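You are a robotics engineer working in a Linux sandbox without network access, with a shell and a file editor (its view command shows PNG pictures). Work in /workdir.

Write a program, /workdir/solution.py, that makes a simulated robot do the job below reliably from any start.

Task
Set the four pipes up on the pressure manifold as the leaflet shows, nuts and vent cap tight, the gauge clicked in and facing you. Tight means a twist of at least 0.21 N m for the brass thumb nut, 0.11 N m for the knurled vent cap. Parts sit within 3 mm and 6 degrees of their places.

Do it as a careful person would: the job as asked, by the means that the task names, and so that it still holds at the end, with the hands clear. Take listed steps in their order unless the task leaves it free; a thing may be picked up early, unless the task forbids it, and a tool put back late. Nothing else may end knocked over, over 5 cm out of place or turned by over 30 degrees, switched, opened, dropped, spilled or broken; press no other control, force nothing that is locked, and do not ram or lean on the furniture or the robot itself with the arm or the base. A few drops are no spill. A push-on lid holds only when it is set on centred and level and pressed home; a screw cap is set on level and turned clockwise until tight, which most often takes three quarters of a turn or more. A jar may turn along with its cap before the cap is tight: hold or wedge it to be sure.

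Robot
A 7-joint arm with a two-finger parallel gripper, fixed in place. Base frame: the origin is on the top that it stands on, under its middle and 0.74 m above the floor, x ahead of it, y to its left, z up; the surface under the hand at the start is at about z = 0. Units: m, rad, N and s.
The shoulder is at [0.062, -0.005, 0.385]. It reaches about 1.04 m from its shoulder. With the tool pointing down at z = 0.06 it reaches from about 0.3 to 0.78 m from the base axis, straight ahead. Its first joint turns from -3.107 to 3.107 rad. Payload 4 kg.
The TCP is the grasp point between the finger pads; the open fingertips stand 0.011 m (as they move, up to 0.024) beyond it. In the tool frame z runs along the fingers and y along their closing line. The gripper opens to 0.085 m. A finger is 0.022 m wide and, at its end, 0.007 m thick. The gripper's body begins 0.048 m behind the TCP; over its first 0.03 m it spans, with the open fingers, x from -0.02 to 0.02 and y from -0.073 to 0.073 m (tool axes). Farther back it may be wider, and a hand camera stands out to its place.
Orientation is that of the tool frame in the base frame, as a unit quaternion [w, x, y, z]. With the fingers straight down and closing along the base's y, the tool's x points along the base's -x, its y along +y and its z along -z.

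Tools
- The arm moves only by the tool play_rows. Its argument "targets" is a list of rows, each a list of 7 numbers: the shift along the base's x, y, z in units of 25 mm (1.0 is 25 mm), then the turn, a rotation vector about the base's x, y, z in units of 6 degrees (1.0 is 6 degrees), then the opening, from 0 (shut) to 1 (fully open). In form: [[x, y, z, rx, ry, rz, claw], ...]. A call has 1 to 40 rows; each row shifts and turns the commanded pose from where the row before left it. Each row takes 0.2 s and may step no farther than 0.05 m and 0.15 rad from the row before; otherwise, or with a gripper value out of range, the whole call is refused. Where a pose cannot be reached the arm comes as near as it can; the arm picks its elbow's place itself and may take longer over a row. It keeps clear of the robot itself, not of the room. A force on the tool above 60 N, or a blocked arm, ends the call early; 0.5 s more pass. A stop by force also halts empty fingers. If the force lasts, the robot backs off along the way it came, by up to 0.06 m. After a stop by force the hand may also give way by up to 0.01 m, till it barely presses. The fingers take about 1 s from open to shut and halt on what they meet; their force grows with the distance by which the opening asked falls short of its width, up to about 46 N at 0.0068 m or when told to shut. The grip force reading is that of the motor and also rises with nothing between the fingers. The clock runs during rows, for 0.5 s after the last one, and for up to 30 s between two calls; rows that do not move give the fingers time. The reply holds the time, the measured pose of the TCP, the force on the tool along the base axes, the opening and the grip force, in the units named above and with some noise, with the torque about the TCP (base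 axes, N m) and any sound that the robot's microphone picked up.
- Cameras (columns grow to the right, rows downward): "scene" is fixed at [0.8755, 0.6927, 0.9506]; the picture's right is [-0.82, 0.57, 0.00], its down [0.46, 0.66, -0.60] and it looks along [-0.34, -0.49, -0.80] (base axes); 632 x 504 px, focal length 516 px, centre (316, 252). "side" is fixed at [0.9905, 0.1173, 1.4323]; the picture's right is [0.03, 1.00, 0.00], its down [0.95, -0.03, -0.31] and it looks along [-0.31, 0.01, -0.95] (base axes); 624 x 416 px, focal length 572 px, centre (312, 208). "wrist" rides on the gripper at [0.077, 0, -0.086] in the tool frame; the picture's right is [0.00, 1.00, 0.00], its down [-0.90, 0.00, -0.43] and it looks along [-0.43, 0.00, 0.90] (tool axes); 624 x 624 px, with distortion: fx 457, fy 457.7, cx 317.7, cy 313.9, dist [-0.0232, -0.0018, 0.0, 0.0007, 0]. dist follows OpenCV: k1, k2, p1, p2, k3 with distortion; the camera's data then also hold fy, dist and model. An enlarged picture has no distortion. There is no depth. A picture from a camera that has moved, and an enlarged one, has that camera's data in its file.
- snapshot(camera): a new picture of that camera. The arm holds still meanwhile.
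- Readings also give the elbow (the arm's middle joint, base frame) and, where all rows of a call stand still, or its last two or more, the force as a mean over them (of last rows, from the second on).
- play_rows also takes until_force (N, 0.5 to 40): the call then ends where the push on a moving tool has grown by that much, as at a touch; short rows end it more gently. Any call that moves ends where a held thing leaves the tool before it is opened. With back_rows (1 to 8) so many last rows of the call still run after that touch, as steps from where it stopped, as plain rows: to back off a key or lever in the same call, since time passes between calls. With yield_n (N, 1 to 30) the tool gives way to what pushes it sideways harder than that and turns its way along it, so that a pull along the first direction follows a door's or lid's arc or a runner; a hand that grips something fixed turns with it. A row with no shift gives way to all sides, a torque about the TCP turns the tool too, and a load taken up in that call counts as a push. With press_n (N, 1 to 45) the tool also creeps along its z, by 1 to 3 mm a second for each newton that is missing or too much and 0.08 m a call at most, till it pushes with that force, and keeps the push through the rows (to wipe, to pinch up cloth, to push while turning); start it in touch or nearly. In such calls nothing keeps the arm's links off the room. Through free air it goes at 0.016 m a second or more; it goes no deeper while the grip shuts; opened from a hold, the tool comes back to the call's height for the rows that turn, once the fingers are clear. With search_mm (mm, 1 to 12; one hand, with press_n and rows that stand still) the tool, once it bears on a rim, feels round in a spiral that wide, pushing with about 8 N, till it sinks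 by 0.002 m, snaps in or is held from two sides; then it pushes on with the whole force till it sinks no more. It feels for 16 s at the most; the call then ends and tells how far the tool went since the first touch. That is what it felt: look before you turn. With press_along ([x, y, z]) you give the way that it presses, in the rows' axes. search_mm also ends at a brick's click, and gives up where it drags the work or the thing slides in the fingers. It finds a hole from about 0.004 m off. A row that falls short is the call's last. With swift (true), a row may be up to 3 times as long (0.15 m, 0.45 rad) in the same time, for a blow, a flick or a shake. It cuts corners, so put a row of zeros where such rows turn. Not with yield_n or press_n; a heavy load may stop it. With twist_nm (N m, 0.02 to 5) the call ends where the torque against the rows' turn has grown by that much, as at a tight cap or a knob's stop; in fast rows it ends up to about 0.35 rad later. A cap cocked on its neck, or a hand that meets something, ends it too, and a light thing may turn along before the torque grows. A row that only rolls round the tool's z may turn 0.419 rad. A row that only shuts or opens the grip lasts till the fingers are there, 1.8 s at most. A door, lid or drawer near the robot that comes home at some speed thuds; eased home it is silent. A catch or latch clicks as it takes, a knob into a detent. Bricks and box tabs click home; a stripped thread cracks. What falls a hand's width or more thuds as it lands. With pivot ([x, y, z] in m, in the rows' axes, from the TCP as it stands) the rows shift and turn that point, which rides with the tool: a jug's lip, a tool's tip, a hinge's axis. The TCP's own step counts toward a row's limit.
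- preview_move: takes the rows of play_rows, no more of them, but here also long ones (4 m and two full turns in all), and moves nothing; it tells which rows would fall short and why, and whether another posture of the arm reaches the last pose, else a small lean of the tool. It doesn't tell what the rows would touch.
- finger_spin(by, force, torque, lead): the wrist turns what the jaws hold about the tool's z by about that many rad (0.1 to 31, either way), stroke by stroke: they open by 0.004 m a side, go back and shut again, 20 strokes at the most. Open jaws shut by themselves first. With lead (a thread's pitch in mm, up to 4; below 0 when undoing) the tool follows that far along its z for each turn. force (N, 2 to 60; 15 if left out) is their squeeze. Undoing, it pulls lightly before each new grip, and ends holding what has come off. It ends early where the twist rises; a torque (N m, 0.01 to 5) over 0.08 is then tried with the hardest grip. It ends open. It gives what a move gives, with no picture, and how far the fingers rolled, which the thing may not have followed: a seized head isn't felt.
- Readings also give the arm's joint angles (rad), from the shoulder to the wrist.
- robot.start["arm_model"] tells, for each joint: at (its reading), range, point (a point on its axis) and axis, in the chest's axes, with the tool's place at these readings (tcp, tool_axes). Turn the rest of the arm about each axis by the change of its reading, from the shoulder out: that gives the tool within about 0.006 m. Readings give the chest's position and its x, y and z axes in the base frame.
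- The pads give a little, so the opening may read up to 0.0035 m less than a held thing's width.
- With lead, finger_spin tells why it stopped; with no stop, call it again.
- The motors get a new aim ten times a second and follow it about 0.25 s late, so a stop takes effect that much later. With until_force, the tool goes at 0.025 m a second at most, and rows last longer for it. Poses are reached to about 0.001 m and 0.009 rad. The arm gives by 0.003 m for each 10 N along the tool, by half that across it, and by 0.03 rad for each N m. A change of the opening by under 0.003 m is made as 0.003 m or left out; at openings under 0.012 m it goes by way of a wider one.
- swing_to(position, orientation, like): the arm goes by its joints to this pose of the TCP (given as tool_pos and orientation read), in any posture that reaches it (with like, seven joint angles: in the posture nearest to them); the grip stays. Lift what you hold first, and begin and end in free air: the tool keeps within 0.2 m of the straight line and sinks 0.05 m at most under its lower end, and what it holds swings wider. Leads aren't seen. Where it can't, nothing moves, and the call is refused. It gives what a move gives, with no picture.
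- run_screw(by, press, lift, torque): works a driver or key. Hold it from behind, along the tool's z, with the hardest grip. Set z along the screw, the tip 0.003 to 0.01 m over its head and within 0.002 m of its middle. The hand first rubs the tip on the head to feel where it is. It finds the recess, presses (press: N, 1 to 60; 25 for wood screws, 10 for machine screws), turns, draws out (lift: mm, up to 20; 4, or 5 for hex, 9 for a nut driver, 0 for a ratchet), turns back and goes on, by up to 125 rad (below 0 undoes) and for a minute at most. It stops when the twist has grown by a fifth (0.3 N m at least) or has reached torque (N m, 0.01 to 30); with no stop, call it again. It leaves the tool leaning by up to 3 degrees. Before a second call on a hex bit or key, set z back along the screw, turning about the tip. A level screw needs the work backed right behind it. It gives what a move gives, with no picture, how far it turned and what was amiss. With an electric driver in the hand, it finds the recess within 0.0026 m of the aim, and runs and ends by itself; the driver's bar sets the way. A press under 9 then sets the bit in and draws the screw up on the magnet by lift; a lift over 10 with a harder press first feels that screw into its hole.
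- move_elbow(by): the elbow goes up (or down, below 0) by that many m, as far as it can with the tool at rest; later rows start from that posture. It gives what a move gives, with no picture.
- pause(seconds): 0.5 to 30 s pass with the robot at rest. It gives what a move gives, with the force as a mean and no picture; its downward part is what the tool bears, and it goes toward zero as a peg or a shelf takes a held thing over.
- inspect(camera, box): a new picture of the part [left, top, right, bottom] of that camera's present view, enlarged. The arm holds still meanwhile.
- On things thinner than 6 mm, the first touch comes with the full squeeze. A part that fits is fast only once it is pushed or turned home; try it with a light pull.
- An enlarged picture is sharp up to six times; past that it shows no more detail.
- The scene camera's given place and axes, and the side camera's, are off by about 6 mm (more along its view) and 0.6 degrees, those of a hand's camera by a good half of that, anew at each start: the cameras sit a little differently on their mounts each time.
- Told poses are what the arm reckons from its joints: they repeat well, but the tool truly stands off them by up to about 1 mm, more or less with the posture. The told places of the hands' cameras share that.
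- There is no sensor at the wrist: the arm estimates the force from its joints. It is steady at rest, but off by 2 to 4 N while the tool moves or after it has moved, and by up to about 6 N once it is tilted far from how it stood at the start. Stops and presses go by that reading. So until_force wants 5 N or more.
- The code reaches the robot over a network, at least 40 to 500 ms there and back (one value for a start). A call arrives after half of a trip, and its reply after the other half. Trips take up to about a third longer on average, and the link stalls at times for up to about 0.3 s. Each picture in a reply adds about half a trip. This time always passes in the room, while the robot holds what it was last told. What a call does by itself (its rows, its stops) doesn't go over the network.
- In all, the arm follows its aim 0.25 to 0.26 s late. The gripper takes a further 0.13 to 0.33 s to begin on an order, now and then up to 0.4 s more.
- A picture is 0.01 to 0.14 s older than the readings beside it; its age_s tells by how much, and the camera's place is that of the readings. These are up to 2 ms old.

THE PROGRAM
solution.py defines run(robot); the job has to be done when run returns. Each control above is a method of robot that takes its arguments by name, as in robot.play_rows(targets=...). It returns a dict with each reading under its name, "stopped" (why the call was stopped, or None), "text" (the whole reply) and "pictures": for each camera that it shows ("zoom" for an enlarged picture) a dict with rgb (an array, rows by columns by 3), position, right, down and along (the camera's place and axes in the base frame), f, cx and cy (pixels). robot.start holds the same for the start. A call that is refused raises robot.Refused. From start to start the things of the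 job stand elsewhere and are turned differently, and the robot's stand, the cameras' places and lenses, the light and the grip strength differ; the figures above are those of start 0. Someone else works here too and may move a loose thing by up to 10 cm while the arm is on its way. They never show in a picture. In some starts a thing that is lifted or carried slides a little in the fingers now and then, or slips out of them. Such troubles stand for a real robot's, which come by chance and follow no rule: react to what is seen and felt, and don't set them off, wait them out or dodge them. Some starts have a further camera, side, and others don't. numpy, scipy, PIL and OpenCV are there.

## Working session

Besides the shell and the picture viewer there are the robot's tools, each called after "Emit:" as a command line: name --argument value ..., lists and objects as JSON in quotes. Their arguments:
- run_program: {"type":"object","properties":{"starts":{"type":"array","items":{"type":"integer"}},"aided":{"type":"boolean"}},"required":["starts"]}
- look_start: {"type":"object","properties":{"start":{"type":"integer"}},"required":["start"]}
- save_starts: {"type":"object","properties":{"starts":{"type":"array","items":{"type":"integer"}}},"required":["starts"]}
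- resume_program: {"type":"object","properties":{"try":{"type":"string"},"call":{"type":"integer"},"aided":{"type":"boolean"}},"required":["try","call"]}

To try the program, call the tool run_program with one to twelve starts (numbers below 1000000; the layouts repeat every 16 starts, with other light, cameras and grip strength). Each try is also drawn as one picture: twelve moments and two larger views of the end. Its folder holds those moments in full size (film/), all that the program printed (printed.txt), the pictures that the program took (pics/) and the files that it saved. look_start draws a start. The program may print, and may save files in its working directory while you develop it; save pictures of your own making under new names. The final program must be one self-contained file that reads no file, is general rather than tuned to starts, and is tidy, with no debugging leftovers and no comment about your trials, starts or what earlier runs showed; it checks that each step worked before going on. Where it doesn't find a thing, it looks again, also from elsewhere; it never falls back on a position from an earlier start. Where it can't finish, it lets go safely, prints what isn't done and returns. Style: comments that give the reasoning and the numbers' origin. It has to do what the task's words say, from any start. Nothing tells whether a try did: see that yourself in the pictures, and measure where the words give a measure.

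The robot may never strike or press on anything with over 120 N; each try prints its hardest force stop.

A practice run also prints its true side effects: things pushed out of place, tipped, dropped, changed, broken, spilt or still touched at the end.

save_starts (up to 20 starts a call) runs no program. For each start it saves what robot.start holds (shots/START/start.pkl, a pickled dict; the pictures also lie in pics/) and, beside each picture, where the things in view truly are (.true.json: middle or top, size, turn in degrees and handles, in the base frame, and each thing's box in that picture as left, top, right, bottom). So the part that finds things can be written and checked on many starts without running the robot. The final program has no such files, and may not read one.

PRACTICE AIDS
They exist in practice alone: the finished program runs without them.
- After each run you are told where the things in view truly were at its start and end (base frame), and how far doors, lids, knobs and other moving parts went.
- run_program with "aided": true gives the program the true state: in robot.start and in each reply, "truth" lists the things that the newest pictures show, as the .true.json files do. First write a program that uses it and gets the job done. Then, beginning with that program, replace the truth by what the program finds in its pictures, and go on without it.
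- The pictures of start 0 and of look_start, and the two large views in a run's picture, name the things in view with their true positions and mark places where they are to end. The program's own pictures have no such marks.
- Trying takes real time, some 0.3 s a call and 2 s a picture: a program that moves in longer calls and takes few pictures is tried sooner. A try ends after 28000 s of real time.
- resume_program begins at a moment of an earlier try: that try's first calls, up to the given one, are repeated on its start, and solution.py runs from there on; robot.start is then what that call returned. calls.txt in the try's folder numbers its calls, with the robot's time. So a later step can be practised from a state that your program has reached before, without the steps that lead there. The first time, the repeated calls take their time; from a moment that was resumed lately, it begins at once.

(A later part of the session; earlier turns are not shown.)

```bash
cd /workdir && wc -l src/*.py && cat src/20_arm.py src/50_bench.py
```

```text
    19 src/00_head.py
   173 src/10_geom.py
   202 src/20_arm.py
   152 src/25_parts.py
    76 src/30_view.py
   150 src/35_fit.py
   190 src/40_search.py
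    74 src/45_room.py
   104 src/47_grips.py
    72 src/48_plans.py
   325 src/50_bench.py
   175 src/60_hands.py
    68 src/65_gasket.py
    30 src/67_thread.py
   419 src/70_job.py
  2229 total
# ---------------------------------------------------------------------------
# The arm and the hand
# ---------------------------------------------------------------------------

# Link lengths from robot.start["arm_model"]; WRIST runs from joint 6 to the TCP.
SHOULDER = np.array([0.06, 0.0, 0.385])
UPPER_ARM, FOREARM, WRIST = 0.4208, 0.3143, 0.3095
FULL_OPEN = 0.085
# The wrist camera in the tool frame: its columns are right, down and along.
LENS = pose((0.077, 0, -0.086), np.array([[0, 1, 0], [-0.9025, 0, -0.4308], [-0.4308, 0, 0.9025]]).T)
DOWN = np.diag([1.0, -1.0, -1.0])


def tip(width):
    """How far the fingertips stand beyond the TCP. They swing on a 57 mm link,
    from 11 mm when open to 24 mm when shut."""
    return -0.0327 + np.sqrt(0.05715 ** 2 - (width / 2 - 0.0049) ** 2)


def hand_solids(width):
    """Fingers and palm in the tool frame, as the cameras show them."""
    w, t = width / MM / 2, tip(width) / MM
    solids = [Block((-20, -38, -49), (20, 38, -102))]
    for s in (-1, 1):
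        solids += [Block((-11, s * w, t), (11, s * (w + 7), t - 38)),
                   Block((-9, s * (w + 7), t - 7), (9, s * (w + 13), t - 45)),
                   Block((-14, s * w, t - 45), (14, s * (w + 32), -75)),
                   Block((-20, s * 30, -66), (20, s * (66 + w / 5), -95))]
    return solids


def skin(block, step):
    """Points on the faces of a block, about step apart."""
    spans = [np.linspace(lo, hi, int(np.ceil((hi - lo) / step)) + 1) for lo, hi in zip(block.low, block.high)]
    points = np.stack(np.meshgrid(*spans), -1).reshape(-1, 3)
    return points[(np.isclose(points, block.low) | np.isclose(points, block.high)).any(axis=1)]


def sleeve(radius, start, end, step):
    a, z = np.meshgrid(np.arange(0, 2 * np.pi, step / radius), np.arange(start, end, -step))
    return np.c_[radius * np.cos(a.ravel()), radius * np.sin(a.ravel()), z.ravel()]


# What rides behind the palm: the gripper's round body, its plug, the camera
# with its strut, the vision module and the wrist itself.
HAND_BACK = np.vstack([sleeve(0.038, -0.102, -0.14, 0.012), sleeve(0.048, -0.14, -0.35, 0.025),
                       skin(Block((-55, -20, -84), (-32, 20, -121)), 0.011),
                       skin(Block((62, -14, -83), (98, 14, -117)), 0.01),
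                       skin(Block((30, -6, -96), (62, 6, -117)), 0.012),
                       skin(Block((40, -46, -138), (76, 46, -168)), 0.02)])


@functools.lru_cache(None)
def hand_points(width):
    solids = hand_solids(width)
    return np.vstack([HAND_BACK] + [skin(b, 0.0045 if b.high[2] > -0.01 else 0.008) for b in solids])


def posture(tools):
    """The arm at each of the tool poses, with its elbow up: the places of wrist
    and elbow, and a cost that grows as the joints near their stops."""
    rot = tools[:, :3, :3]
    wrist = tools[:, :3, 3] - WRIST * rot[:, :, 2]
    way = wrist - SHOULDER
    span, flat = np.linalg.norm(way, axis=1), np.hypot(way[:, 0], way[:, 1])
    out = np.c_[way[:, :2] / flat[:, None], 0 * flat]
    cosine = (FOREARM ** 2 + span ** 2 - UPPER_ARM ** 2) / (2 * FOREARM * span)
    slope = (np.arctan2(way[:, 2], flat) - np.arccos(np.clip(cosine, -1, 1)))[:, None]
    along = np.cos(slope) * out + np.sin(slope) * UP
    over = np.cos(slope) * UP - np.sin(slope) * out
    elbow = wrist - FOREARM * along
    rel = np.stack([over, np.cross(along, over), along], 1) @ rot
    bend = np.arccos(np.clip(rel[:, 2, 2], -1, 1))
    roll = np.arctan2(rel[:, 1, 0] - rel[:, 0, 1], rel[:, 0, 0] + rel[:, 1, 1])
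    # Joint 4 allows spans of 0.243 to 0.735 m, joint 6 2.04 rad and joint 7 3.05 rad.
    # An upper arm that stands upright may tip over backward, where joint 1 runs out.
    forward = ((elbow - SHOULDER) * out).sum(axis=1)
    limits = np.array([ramp(span, 0.3, 0.27), ramp(span, 0.69, 0.725), ramp(forward, 0.1, 0.06),
                       ramp(bend, 1.6, 1.85), ramp(np.abs(roll), 2.3, 2.7)])
    # A wrist that is straight, or bent outward, may come out of it wound up by half a turn.
    straight = ramp(-rel[:, 0, 2], 0.4, 0.1)
    return wrist, elbow, np.where(limits.max(axis=0) < 1, 0.3 * (limits.sum(axis=0) + straight) + 0.03 * roll ** 2, np.inf)


def to_polar(T):
    """A tool pose as radius, azimuth, height, lean (two numbers) and roll, the
    last three taken from the arm's own plane. Blending these never winds the
    wrist past its stop. Roll 0 has the camera on the far side."""
    way = T[:3, 3] - SHOULDER
    rot = turn(-UP * heading(way)) @ T[:3, :3]
    lean = turn_onto(-UP, rot[:, 2])
    return np.r_[np.hypot(way[0], way[1]), heading(way), T[2, 3], turn_of(lean)[:2], heading(lean.T @ rot[:, 0])]


def from_polar(polar):
    radius, azimuth, z, lean_x, lean_y, roll = polar
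    swing = turn(UP * azimuth)
    return pose(SHOULDER * (1, 1, 0) + swing @ (radius, 0, z),
                swing @ turn((lean_x, lean_y, 0)) @ turn(UP * roll) @ DOWN)


def blend(a, b, step, turn_step=0.12):
    """The poses of a straight move from a to b, one for each row."""
    shift, spin = b[:3, 3] - a[:3, 3], turn_of(b[:3, :3] @ a[:3, :3].T)
    n = int(max(1, np.ceil(np.linalg.norm(shift) / step), np.ceil(np.linalg.norm(spin) / turn_step)))
    return [pose(a[:3, 3] + shift * k / n, turn(spin * k / n) @ a[:3, :3]) for k in range(1, n + 1)]


class Arm:
    """Rows count from the commanded pose, so that pose is kept here as `aim`,
    beside the measured one, `tool`."""

    def __init__(self, robot):
        self.robot = robot
        self.read(robot.start)
        self.aim = self.tool
        self.opening = self.width
        self.heard = ""

    def read(self, reply):
        w, x, y, z = reply["orientation"]
        self.tool = pose(reply["tool_pos"], Rotation.from_quat([x, y, z, w]).as_matrix())
        self.width = reply["grip_width"]
        self.force = np.array(reply["force"])
        self.torque = np.array(reply["wrist_torque"])
        self.joints = reply["joint angles"]

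    def call(self, name, **arguments):
        try:
            reply = getattr(self.robot, name)(**arguments)
        except self.robot.Refused as refusal:
            raise Trouble(f"{name} was refused ({refusal})")
        if "tool_pos" in reply:
            self.read(reply)
        self.heard += str(reply.get("heard") or "")
        return reply

    def rows(self, poses, openings=None):
        rows = []
        for a, b, opening in zip([self.aim] + poses, poses, openings or [self.opening] * len(poses)):
            spin = turn_of(b[:3, :3] @ a[:3, :3].T) / np.radians(6)
            rows.append([float(v) for v in (*(b - a)[:3, 3] / 0.025, *spin, min(opening / FULL_OPEN, 1))])
        return rows

    def follow(self, poses, openings=None, **options):
        """Plays one row for each pose. Returns why it stopped early, or None."""
        for k in range(0, len(poses), 40):
            some = openings and openings[k:k + 40]
            self.reply = self.call("play_rows", targets=self.rows(poses[k:k + 40], some), **options)
            self.aim, self.opening = poses[k:k + 40][-1], some[-1] if some else self.opening
            if self.reply["stopped"]:
                self.aim = self.tool
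                return self.reply["stopped"]
        return None

    def reaches(self, poses):
        """Asks the robot whether it can follow the poses."""
        some = poses[::-1][::len(poses) // 30 + 1][::-1]
        try:
            return "fall short" not in self.call("preview_move", targets=self.rows(some))["text"]
        except Trouble:
            return False

    def polar(self):
        """The aim in polar form, with a roll of near half a turn on the side where joint 7 stands."""
        polar = to_polar(self.aim)
        if abs(polar[5]) > 2 and polar[5] * self.joints[6] < 0:
            polar[5] += 2 * np.pi * np.sign(self.joints[6])
        return polar

    def line(self, to, step=0.03, **options):
        return self.follow(blend(self.aim, to, step), **options)

    def settle(self, to, within=0.5 * MM):
        """Joint friction leaves the tool up to 2 mm off its aim. Taking out the
        whole error at once only overshoots, so 70 % goes in each round."""
        for _ in range(4):
            error, spin = (to - self.tool)[:3, 3], turn_of(to[:3, :3] @ self.tool[:3, :3].T)
            if np.abs(error).max() < within and np.linalg.norm(spin) < 12 * within:
                break
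            aim = pose(self.aim[:3, 3] + 0.7 * error, turn(0.7 * spin) @ self.aim[:3, :3])
            self.line(aim, max(np.linalg.norm(error) / 3, 0.2 * MM))
        self.aim = to

    def square_up(self):
        """Swinging about, the elbow drifts sideways. Kept up, it clears the
        table, and the arm's errors are much the same each time."""
        if abs(self.joints[2]) > 0.3:
            self.call("move_elbow", by=0.3)
        self.aim = self.tool

    def wound(self):
        """Whether the wrist is out of its usual bend, where joint 5 may run into its stop."""
        return self.joints[5] < 0.1 or abs(self.joints[4]) > 2

    def swing(self, to, like):
        x, y, z, w = Rotation.from_matrix(to[:3, :3]).as_quat().tolist()
        self.call("swing_to", position=to[:3, 3].tolist(), orientation=[w, x, y, z], like=[float(v) for v in like])
        self.aim = self.tool

    def grip(self, opening):
        self.follow([self.aim], [opening])
# ---------------------------------------------------------------------------
# The bench: what is where, and getting about over it
# ---------------------------------------------------------------------------

PARTS = {"yoke": 1, "gauge": 1, **{pipe: 1 for pipe in PIPES}, "stopper": 4, "nut": 2, "gasket": 4, "cap": 1}
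# The leaflet, the tallest thing, ends at 0.27 m.
SURVEY_HEIGHT = 0.36
# A pipe on a tray ends at 0.1 m; passing over that clears one that was moved unseen, too.
TRAVEL_FLOOR = 0.12
# The other parts end below 0.05 m. Once the pipes are up, a part is carried no higher than need be.
CARRY_FLOOR = 0.07
# The stages of a fit (mm) for a thing whose place is known to a millimetre or two.
FINE = (1.8, 1.2, 0.8, 0.6, 0.6)
# A force that surely is a touch: the arm's estimate is off by up to 6 N in motion.
BUMP = 12


class Bench:
    def __init__(self, robot):
        self.arm = Arm(robot)
        self.things = []
        self.held = None  # a Thing, posed in the tool's frame
        self.table = None  # points known to lie on the table
        self.correction = np.eye(4)
        self.whole = View(robot.start["pictures"]["wrist"], self.arm.tool, self.arm.width)

    def all(self, kind):
        return [thing for thing in self.things if thing.kind == kind]

    def one(self, kind):
        return self.all(kind)[0]

    def without(self, *some):
        return [thing for thing in self.things if thing not in some]

    def in_hand(self):
        """The held thing, posed in the base frame."""
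        return self.held.placed(self.arm.tool @ self.held.at)

    def outline(self, width):
        """Points all over the hand and what it holds, in the tool's frame."""
        points = hand_points(round(width, 3))
        if self.held:
            points = np.vstack([points] + [apply(self.held.at, solid.edges(np.ones(3))[0]) for solid in self.held.solids])
        return points

    # -- Moving ---------------------------------------------------------------

    def route(self, to, floor):
        """Rows that swing the hand round to a pose, or to a point over it, rising over what is in the way."""
        a, b = self.arm.polar(), to_polar(to)
        stride = 0.025 if self.held else 0.04
        way = np.linalg.norm([b[0] - a[0], (b[1] - a[1]) * max(a[0], b[0]), b[2] - a[2]])
        turning = abs(b[1] - a[1] + b[5] - a[5]) + np.linalg.norm(b[3:5] - a[3:5])
        shares = np.linspace(0, 1, int(max(way / stride, turning / 0.125)) + 2)
        path = [from_polar(a + (b - a) * share) for share in shares]
        terrain = Terrain(self.things)
        points = self.outline(self.arm.width)
        rises = np.array([terrain.shortfall(tool, points, floor) for tool in path])
        # The arm cuts corners by about a row, so each rise holds for the next rows too.
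        rises = np.maximum(ndimage.maximum_filter1d(rises, 3), 0)
        rises = (rises - 0.7 * stride * np.abs(np.subtract.outer(*[np.arange(len(path))] * 2))).max(axis=1)
        path = [raised(tool, rise) for tool, rise in zip(path, rises)]
        rows = blend(self.arm.aim, path[0], stride) + path[:1]
        for start, end in zip(path, path[1:]):
            rows += blend(start, end, 0.049, 0.14)
        return rows + path[-1:]

    def travel(self, to, opening=None, floor=TRAVEL_FLOOR):
        """Goes to a pose by way of free air, and feels its way down the last stretch."""
        if self.arm.wound() and np.linalg.norm(to - self.arm.aim) > 0.2:
            self.unwind()
        if self.held and all(thing.seated for thing in self.things if thing.kind in PIPES):
            floor = CARRY_FLOOR
        rows = self.route(to, floor)
        if not self.arm.reaches(rows + [to]):
            self.arm.call("move_elbow", by=0.3)
            if not self.arm.reaches(rows + [to]):
                raise Trouble("the arm doesn't reach")
        # Empty fingers change their opening, but only once they have risen.
        late = len(rows) if self.held or opening is None else len(rows) - min(len(rows) // 2, 6)
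        self.check(self.arm.follow(rows, [self.arm.opening] * late + [opening] * (len(rows) - late)))
        self.arm.square_up()
        if self.arm.aim[2, 3] - to[2, 3] > 5 * MM:
            self.check(self.arm.line(to, until_force=BUMP))

    def unwind(self):
        """High up and nearly straight, the wrist can go back to its usual bend while the hand hardly moves."""
        _, azimuth, _, _, _, roll = self.arm.polar()
        self.arm.follow(self.route(from_polar([0.63, azimuth, 0.44, 0, -0.79, roll]), 0.3))
        self.arm.swing(from_polar([0.63, azimuth, 0.44, 0, -0.7, 0]), [azimuth, 0.35, 0, 1.6, 0, 0.5, 0])

    @staticmethod
    def check(stopped):
        if stopped:
            raise Trouble(f"the arm stopped: {stopped}")

    # -- Taking pictures ------------------------------------------------------

    def snap(self, thing=None, margin=0.015):
        """The whole picture, or the part round a thing enlarged."""
        low, side = np.zeros(2), self.whole.size.min()
        if thing:
            local = apply(inverse(self.arm.tool @ LENS @ self.correction), thing.centre())
            # Enlarging gains nothing beyond six times.
            side = int(np.clip(2 * (thing.radius + margin) * self.whole.f / local[2], side / 6, side))
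            low = np.clip(self.whole.centre + self.whole.f * local[:2] / local[2] - side / 2, 0, self.whole.size - side)
        reply = self.arm.call("inspect", camera="wrist", box=[int(v) for v in (*low, *(low + side))])
        view = View(reply["pictures"]["zoom"], self.arm.tool, self.arm.width, self.whole.white if thing else None)
        if not thing:
            self.whole = view
        self.mount([view])
        return view

    def mount(self, views):
        """Applies the calibration, and masks the leaflet, whose drawings look like the parts."""
        for view in views:
            view.mount(self.correction, 0.014 if self.things else 0.03)
            for leaflet in self.all("leaflet"):
                view.hide(apply(leaflet.at, leaflet.solids[0].corners()), 0.01 * view.f)

    def viewpoints(self, thing, count, distance):
        """Tool poses that show the thing unhidden and from well apart, for little travel."""
        centre, tools = thing.centre(), []
        for slant, azimuth, roll, far in itertools.product(
                (0.15, 0.45, 0.7), np.radians(np.arange(0, 360, 30)), np.radians(np.arange(-90, 91, 30)), (1, 1.25, 1.6)):
            along = turn(UP * azimuth) @ turn((0, slant, 0)) @ -UP
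            camera = turn_onto(LENS[:3, 2] * (1, -1, -1), turn(-UP * (azimuth + roll)) @ along)
            rot = turn(UP * (azimuth + roll)) @ camera @ DOWN
            tools.append(pose(centre - far * distance * along - rot @ LENS[:3, 3], rot))
        tools, terrain = np.array(tools), Terrain(self.things)
        tools = tools[np.isfinite(terrain.strain(tools)) & (tools[:, 2, 2] < -0.6)]
        tools = tools[[terrain.shortfall(tool, self.outline(FULL_OPEN)[::3], TRAVEL_FLOOR) <= 0 for tool in tools]]
        if not len(tools):
            raise Trouble(f"there is no way to look at the {thing.kind}")
        eyes = tools[:, :3, :3] @ LENS[:3, 3] + tools[:, :3, 3]
        ways, spans = unit(eyes - centre), np.linalg.norm(eyes - centre, axis=1)
        corners = thing.corners()[::len(thing.hull) // 8 + 1]
        tall = [other for other in self.without(thing) if other.corners()[:, 2].max() > centre[2] + 0.01]
        hidden = np.mean([np.isfinite(first_met(tall, corner, unit(eyes - corner))[0]) for corner in corners], axis=0)
        polars = np.array([to_polar(tool) for tool in tools])
        costs = 2 * hidden + 4 * spans + 0.4 * np.arccos(-tools[:, 2, 2]) + 0.5 * (ways[:, 2] > 0.95) + terrain.strain(tools)
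        chosen, roll = [], self.arm.polar()[5]
        for _ in range(count):
            apart = np.arccos(np.clip(ways @ ways[chosen].T, -1, 1)).min(axis=1, initial=0.7)
            chosen.append(np.argmin(costs + 0.1 * np.abs(polars[:, 5] - roll) - 3 * apart))
            roll = polars[chosen[-1], 5]
        return tools[chosen]

    def views_of(self, thing, count=2, distance=0.25, zoom=True):
        """Whole pictures of the thing's place, and enlarged ones."""
        wide, close = [], []
        for tool in self.viewpoints(thing, count, distance):
            self.travel(tool, FULL_OPEN)
            wide.append(self.snap())
            if zoom:
                close.append(self.snap(thing))
        return wide, close

    def sweep(self, again=False):
        """Pictures nearly straight down, from two arcs round the robot. Leaning
        out by 0.445 rad sets the camera upright. A second sweep looks from elsewhere."""
        azimuths = np.arange(-97.5, 98, 15) if again else np.arange(-90, 91, 15)
        if self.arm.polar()[1] > 0:
            azimuths = azimuths[::-1]
        near, far = ((0.5, -0.1), (0.72, -0.6)) if again else ((0.44, -0.25), (0.66, -0.445))
        views = []
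        for (radius, lean), azimuth in [(near, a) for a in azimuths] + [(far, a) for a in azimuths[::-1]]:
            self.travel(from_polar([radius, np.radians(azimuth), SURVEY_HEIGHT, 0, lean, 0]), FULL_OPEN, 0.3)
            views.append(self.snap())
        return views

    @staticmethod
    def evidence(views, centre=None):
        if centre is not None:
            return Evidence(views, centre[:2] - 0.2, centre[:2] + 0.2)
        eyes = np.array([view.eye[:2] for view in views])
        return Evidence(views, eyes.min(axis=0) - 0.3, eyes.max(axis=0) + 0.3)

    # -- Knowing where things are -----------------------------------------------

    def survey(self):
        """Finds everything, and calibrates the camera."""
        self.arm.line(raised(self.arm.aim, max(SURVEY_HEIGHT - self.arm.aim[2, 3], 0)))
        self.arm.square_up()
        self.things, views = [], []
        for again in (False, True):
            views += self.sweep(again)
            if len(self.things) < 2:
                evidence = self.evidence(views)
                self.things = find("manifold", 1, evidence, [], 0.3)
                self.things += find("leaflet", 1, evidence, self.things, 0.2)
                if len(self.things) < 2:
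                    continue
                self.calibrate(views)
            self.mount(views)
            evidence = self.evidence(views)
            for kind, count in PARTS.items():
                self.things += find(kind, count - len(self.all(kind)), evidence, self.things, 0.5)
            if all(len(self.all(kind)) == count for kind, count in PARTS.items()):
                break
        if len(self.things) < 2:
            raise Trouble("the manifold or the leaflet is nowhere to be seen")
        self.find_trays(views)
        self.table = np.vstack([thing.corners()[:, :2] for thing in self.things])

    def calibrate(self, views):
        """Looks at the manifold with the hand rolled and leant in six ways."""
        manifold, near = self.one("manifold"), []
        terrain = Terrain(self.things)
        for roll, lean, height in ((-1.6, 0, 0.3), (-0.8, 0.2, 0.24), (0, -0.3, 0.22), (0.8, 0.2, 0.24), (1.6, 0, 0.3), (0, 0.1, 0.33)):
            tool = from_polar([*to_polar(manifold.at)[:2], height, 0, lean, roll])
            camera = tool @ LENS
            aimed = camera[:3, 3] + camera[:3, 2] * (0.03 - camera[2, 3]) / camera[2, 2]
            tool = shifted(tool, (manifold.at[:3, 3] - aimed) * (1, 1, 0))
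            tool = raised(tool, max(terrain.shortfall(tool, hand_points(FULL_OPEN), 0), 0))
            if np.isfinite(terrain.strain(tool[None])[0]):
                self.travel(tool)
                near.append(self.snap())
        fitted, self.correction = calibrate(near + best_views(views, manifold, 5), manifold, np.eye(4), (6, 4, 3, 2, 1.5, 1, 1, 0.7))
        manifold.move(fitted.at)

    def read_leaflet(self):
        """The pipes in the order of the ports."""
        leaflet = self.one("leaflet")
        wide, _ = self.views_of(Thing("drawing", leaflet.at, [Block((-15, 55, 1), (190, 95, 2), None, SHEET)]), 2, zoom=False)
        for view in wide:
            view.mount(self.correction)
        leaflet.move(fit(leaflet, wide, self.without(leaflet), STANDING).at)
        return read_order(leaflet, wide)

    def find_trays(self, views):
        """The trays are as grey as shadows are, so they are sought from what lies on their pegs."""
        gaskets = np.array([gasket.centre() for gasket in self.all("gasket") if gasket.centre()[2] > 0.015])
        if len(gaskets) > 1:
            row = flat_pose(*gaskets.mean(axis=0), heading(np.linalg.svd(gaskets - gaskets.mean(axis=0))[2][0]))
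            self.things.append(find_tray("gasket tray", row, 75, views, self.things))
        for yoke in self.all("yoke"):
            self.things.append(find_tray("yoke tray", yoke.at, -65, views, self.things))

    def track(self, base, views, slides=(10, 6, 4, 2.5)):
        """Follows the manifold or a tray, which slides at a touch of 2 N. The parts that
        are set up hide much of the manifold, so their edges count too. Returns the fit's support."""
        seated = [part for part in self.things if part.seated and bears(base, part)]
        body, others = base.laden(seated), self.without(base, *seated) + ([self.in_hand()] if self.held else [])
        loose = np.array([MM, MM, 1e-6, 1e-5, 1e-5, 0.003])
        fitted = fit(body, views, others, loose, FINE)
        if fitted.support < 0.6:
            slid = fit(body, views, others, slides[0] * loose, slides + FINE)
            # One picture is easily misread, so it has to speak the more clearly for a jump.
            fitted = slid if slid.support > fitted.support + 0.15 / len(views) else fitted
        self.shift(base, fitted.at)
        return fitted.support

    def shift(self, thing, at):
        """What is on the manifold or a tray goes along with it."""
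        riders = [other for other in self.things if other.kind in PARTS and thing.kind not in PARTS and bears(thing, other)]
        change = at @ inverse(thing.at)
        for other in [thing] + riders:
            other.move(change @ other.at)

    def measure(self, thing, wide, close, also):
        """Fits a loose thing to close views, from its last pose and those in `also`. Returns whether it is there."""
        others = self.without(thing)
        guesses = [thing] + [thing.placed(at) for at in also]
        if thing.kind in ("stopper", "nut", "cap", "gauge"):
            # From afar these look much the same either way up.
            flip = pose(thing.middle) @ pose(rot=turn(np.pi * (UP if thing.kind == "gauge" else np.array([1, 0, 0]))))
            guesses.append(thing.placed(thing.at @ flip @ pose(-thing.middle)))
        for attempt in range(2):
            fits = [fit(fit(guess, wide, others), close, others, reaches=FINE) for guess in guesses]
            for each in fits:
                each.share = likeness(each, close, others)
            best = max(fits, key=merit)
            if attempt or (best.support > 0.6 and best.share > 0.5):
                break
            guesses = fits + find(thing.kind, 1, self.evidence(wide, thing.centre()), others)
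        there = best.support > 0.45 and best.share > 0.5
        if there:
            thing.move(best.at)
        return there

    def find_near(self, thing):
        """Looks for a thing within 0.2 m of its last place. Returns whether it is there."""
        wide, _ = self.views_of(thing, 4, 0.36, False)
        found = find(thing.kind, 1, self.evidence(wide, thing.centre()), self.without(thing), 0.5)
        if found:
            self.shift(thing, found[0].at)
        return bool(found)

    def seek(self, kind, others):
        """Looks all over the table for one more thing of a kind."""
        for again in (False, True):
            for thing in find(kind, 1, self.evidence(self.sweep(again)), others, 0.5):
                return thing
        raise Lost(f"the {kind} is nowhere to be seen")

    def find_again(self, thing):
        """The sweeps reach past the table's edges, so they aren't made with a part in the hand."""
        if not self.find_near(thing):
            if self.held:
                raise Trouble(f"the {thing.kind} isn't where it was")
            self.shift(thing, self.seek(thing.kind, self.without(thing)).at)

    def examine(self, thing, also=()):
        """Measures a loose thing from close by, and makes sure of its neighbours."""
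        for _ in range(3):
            wide, close = self.views_of(thing)
            centre = thing.centre()
            for base in self.all("gasket tray") + self.all("yoke tray") + self.all("manifold"):
                if bears(base, thing, 0.04):
                    self.track(base, wide)
            there = self.measure(thing, wide, close, also)
            # One that has moved lay at the edge of the enlarged pictures.
            sharp = there and np.linalg.norm(thing.centre() - centre) < 0.015
            for other in self.without(thing):
                near = other.kind in PARTS and np.linalg.norm(other.centre() - centre) < 0.15
                if near and not (other.seated or other.missed) and likeness(other, wide, self.without(other), unseen=1) < 0.35:
                    other.missed = not self.find_near(other)
            if sharp:
                return
            if not there:
                self.find_again(thing)
            also = ()
        raise Trouble(f"the {thing.kind} can't be made out")
```

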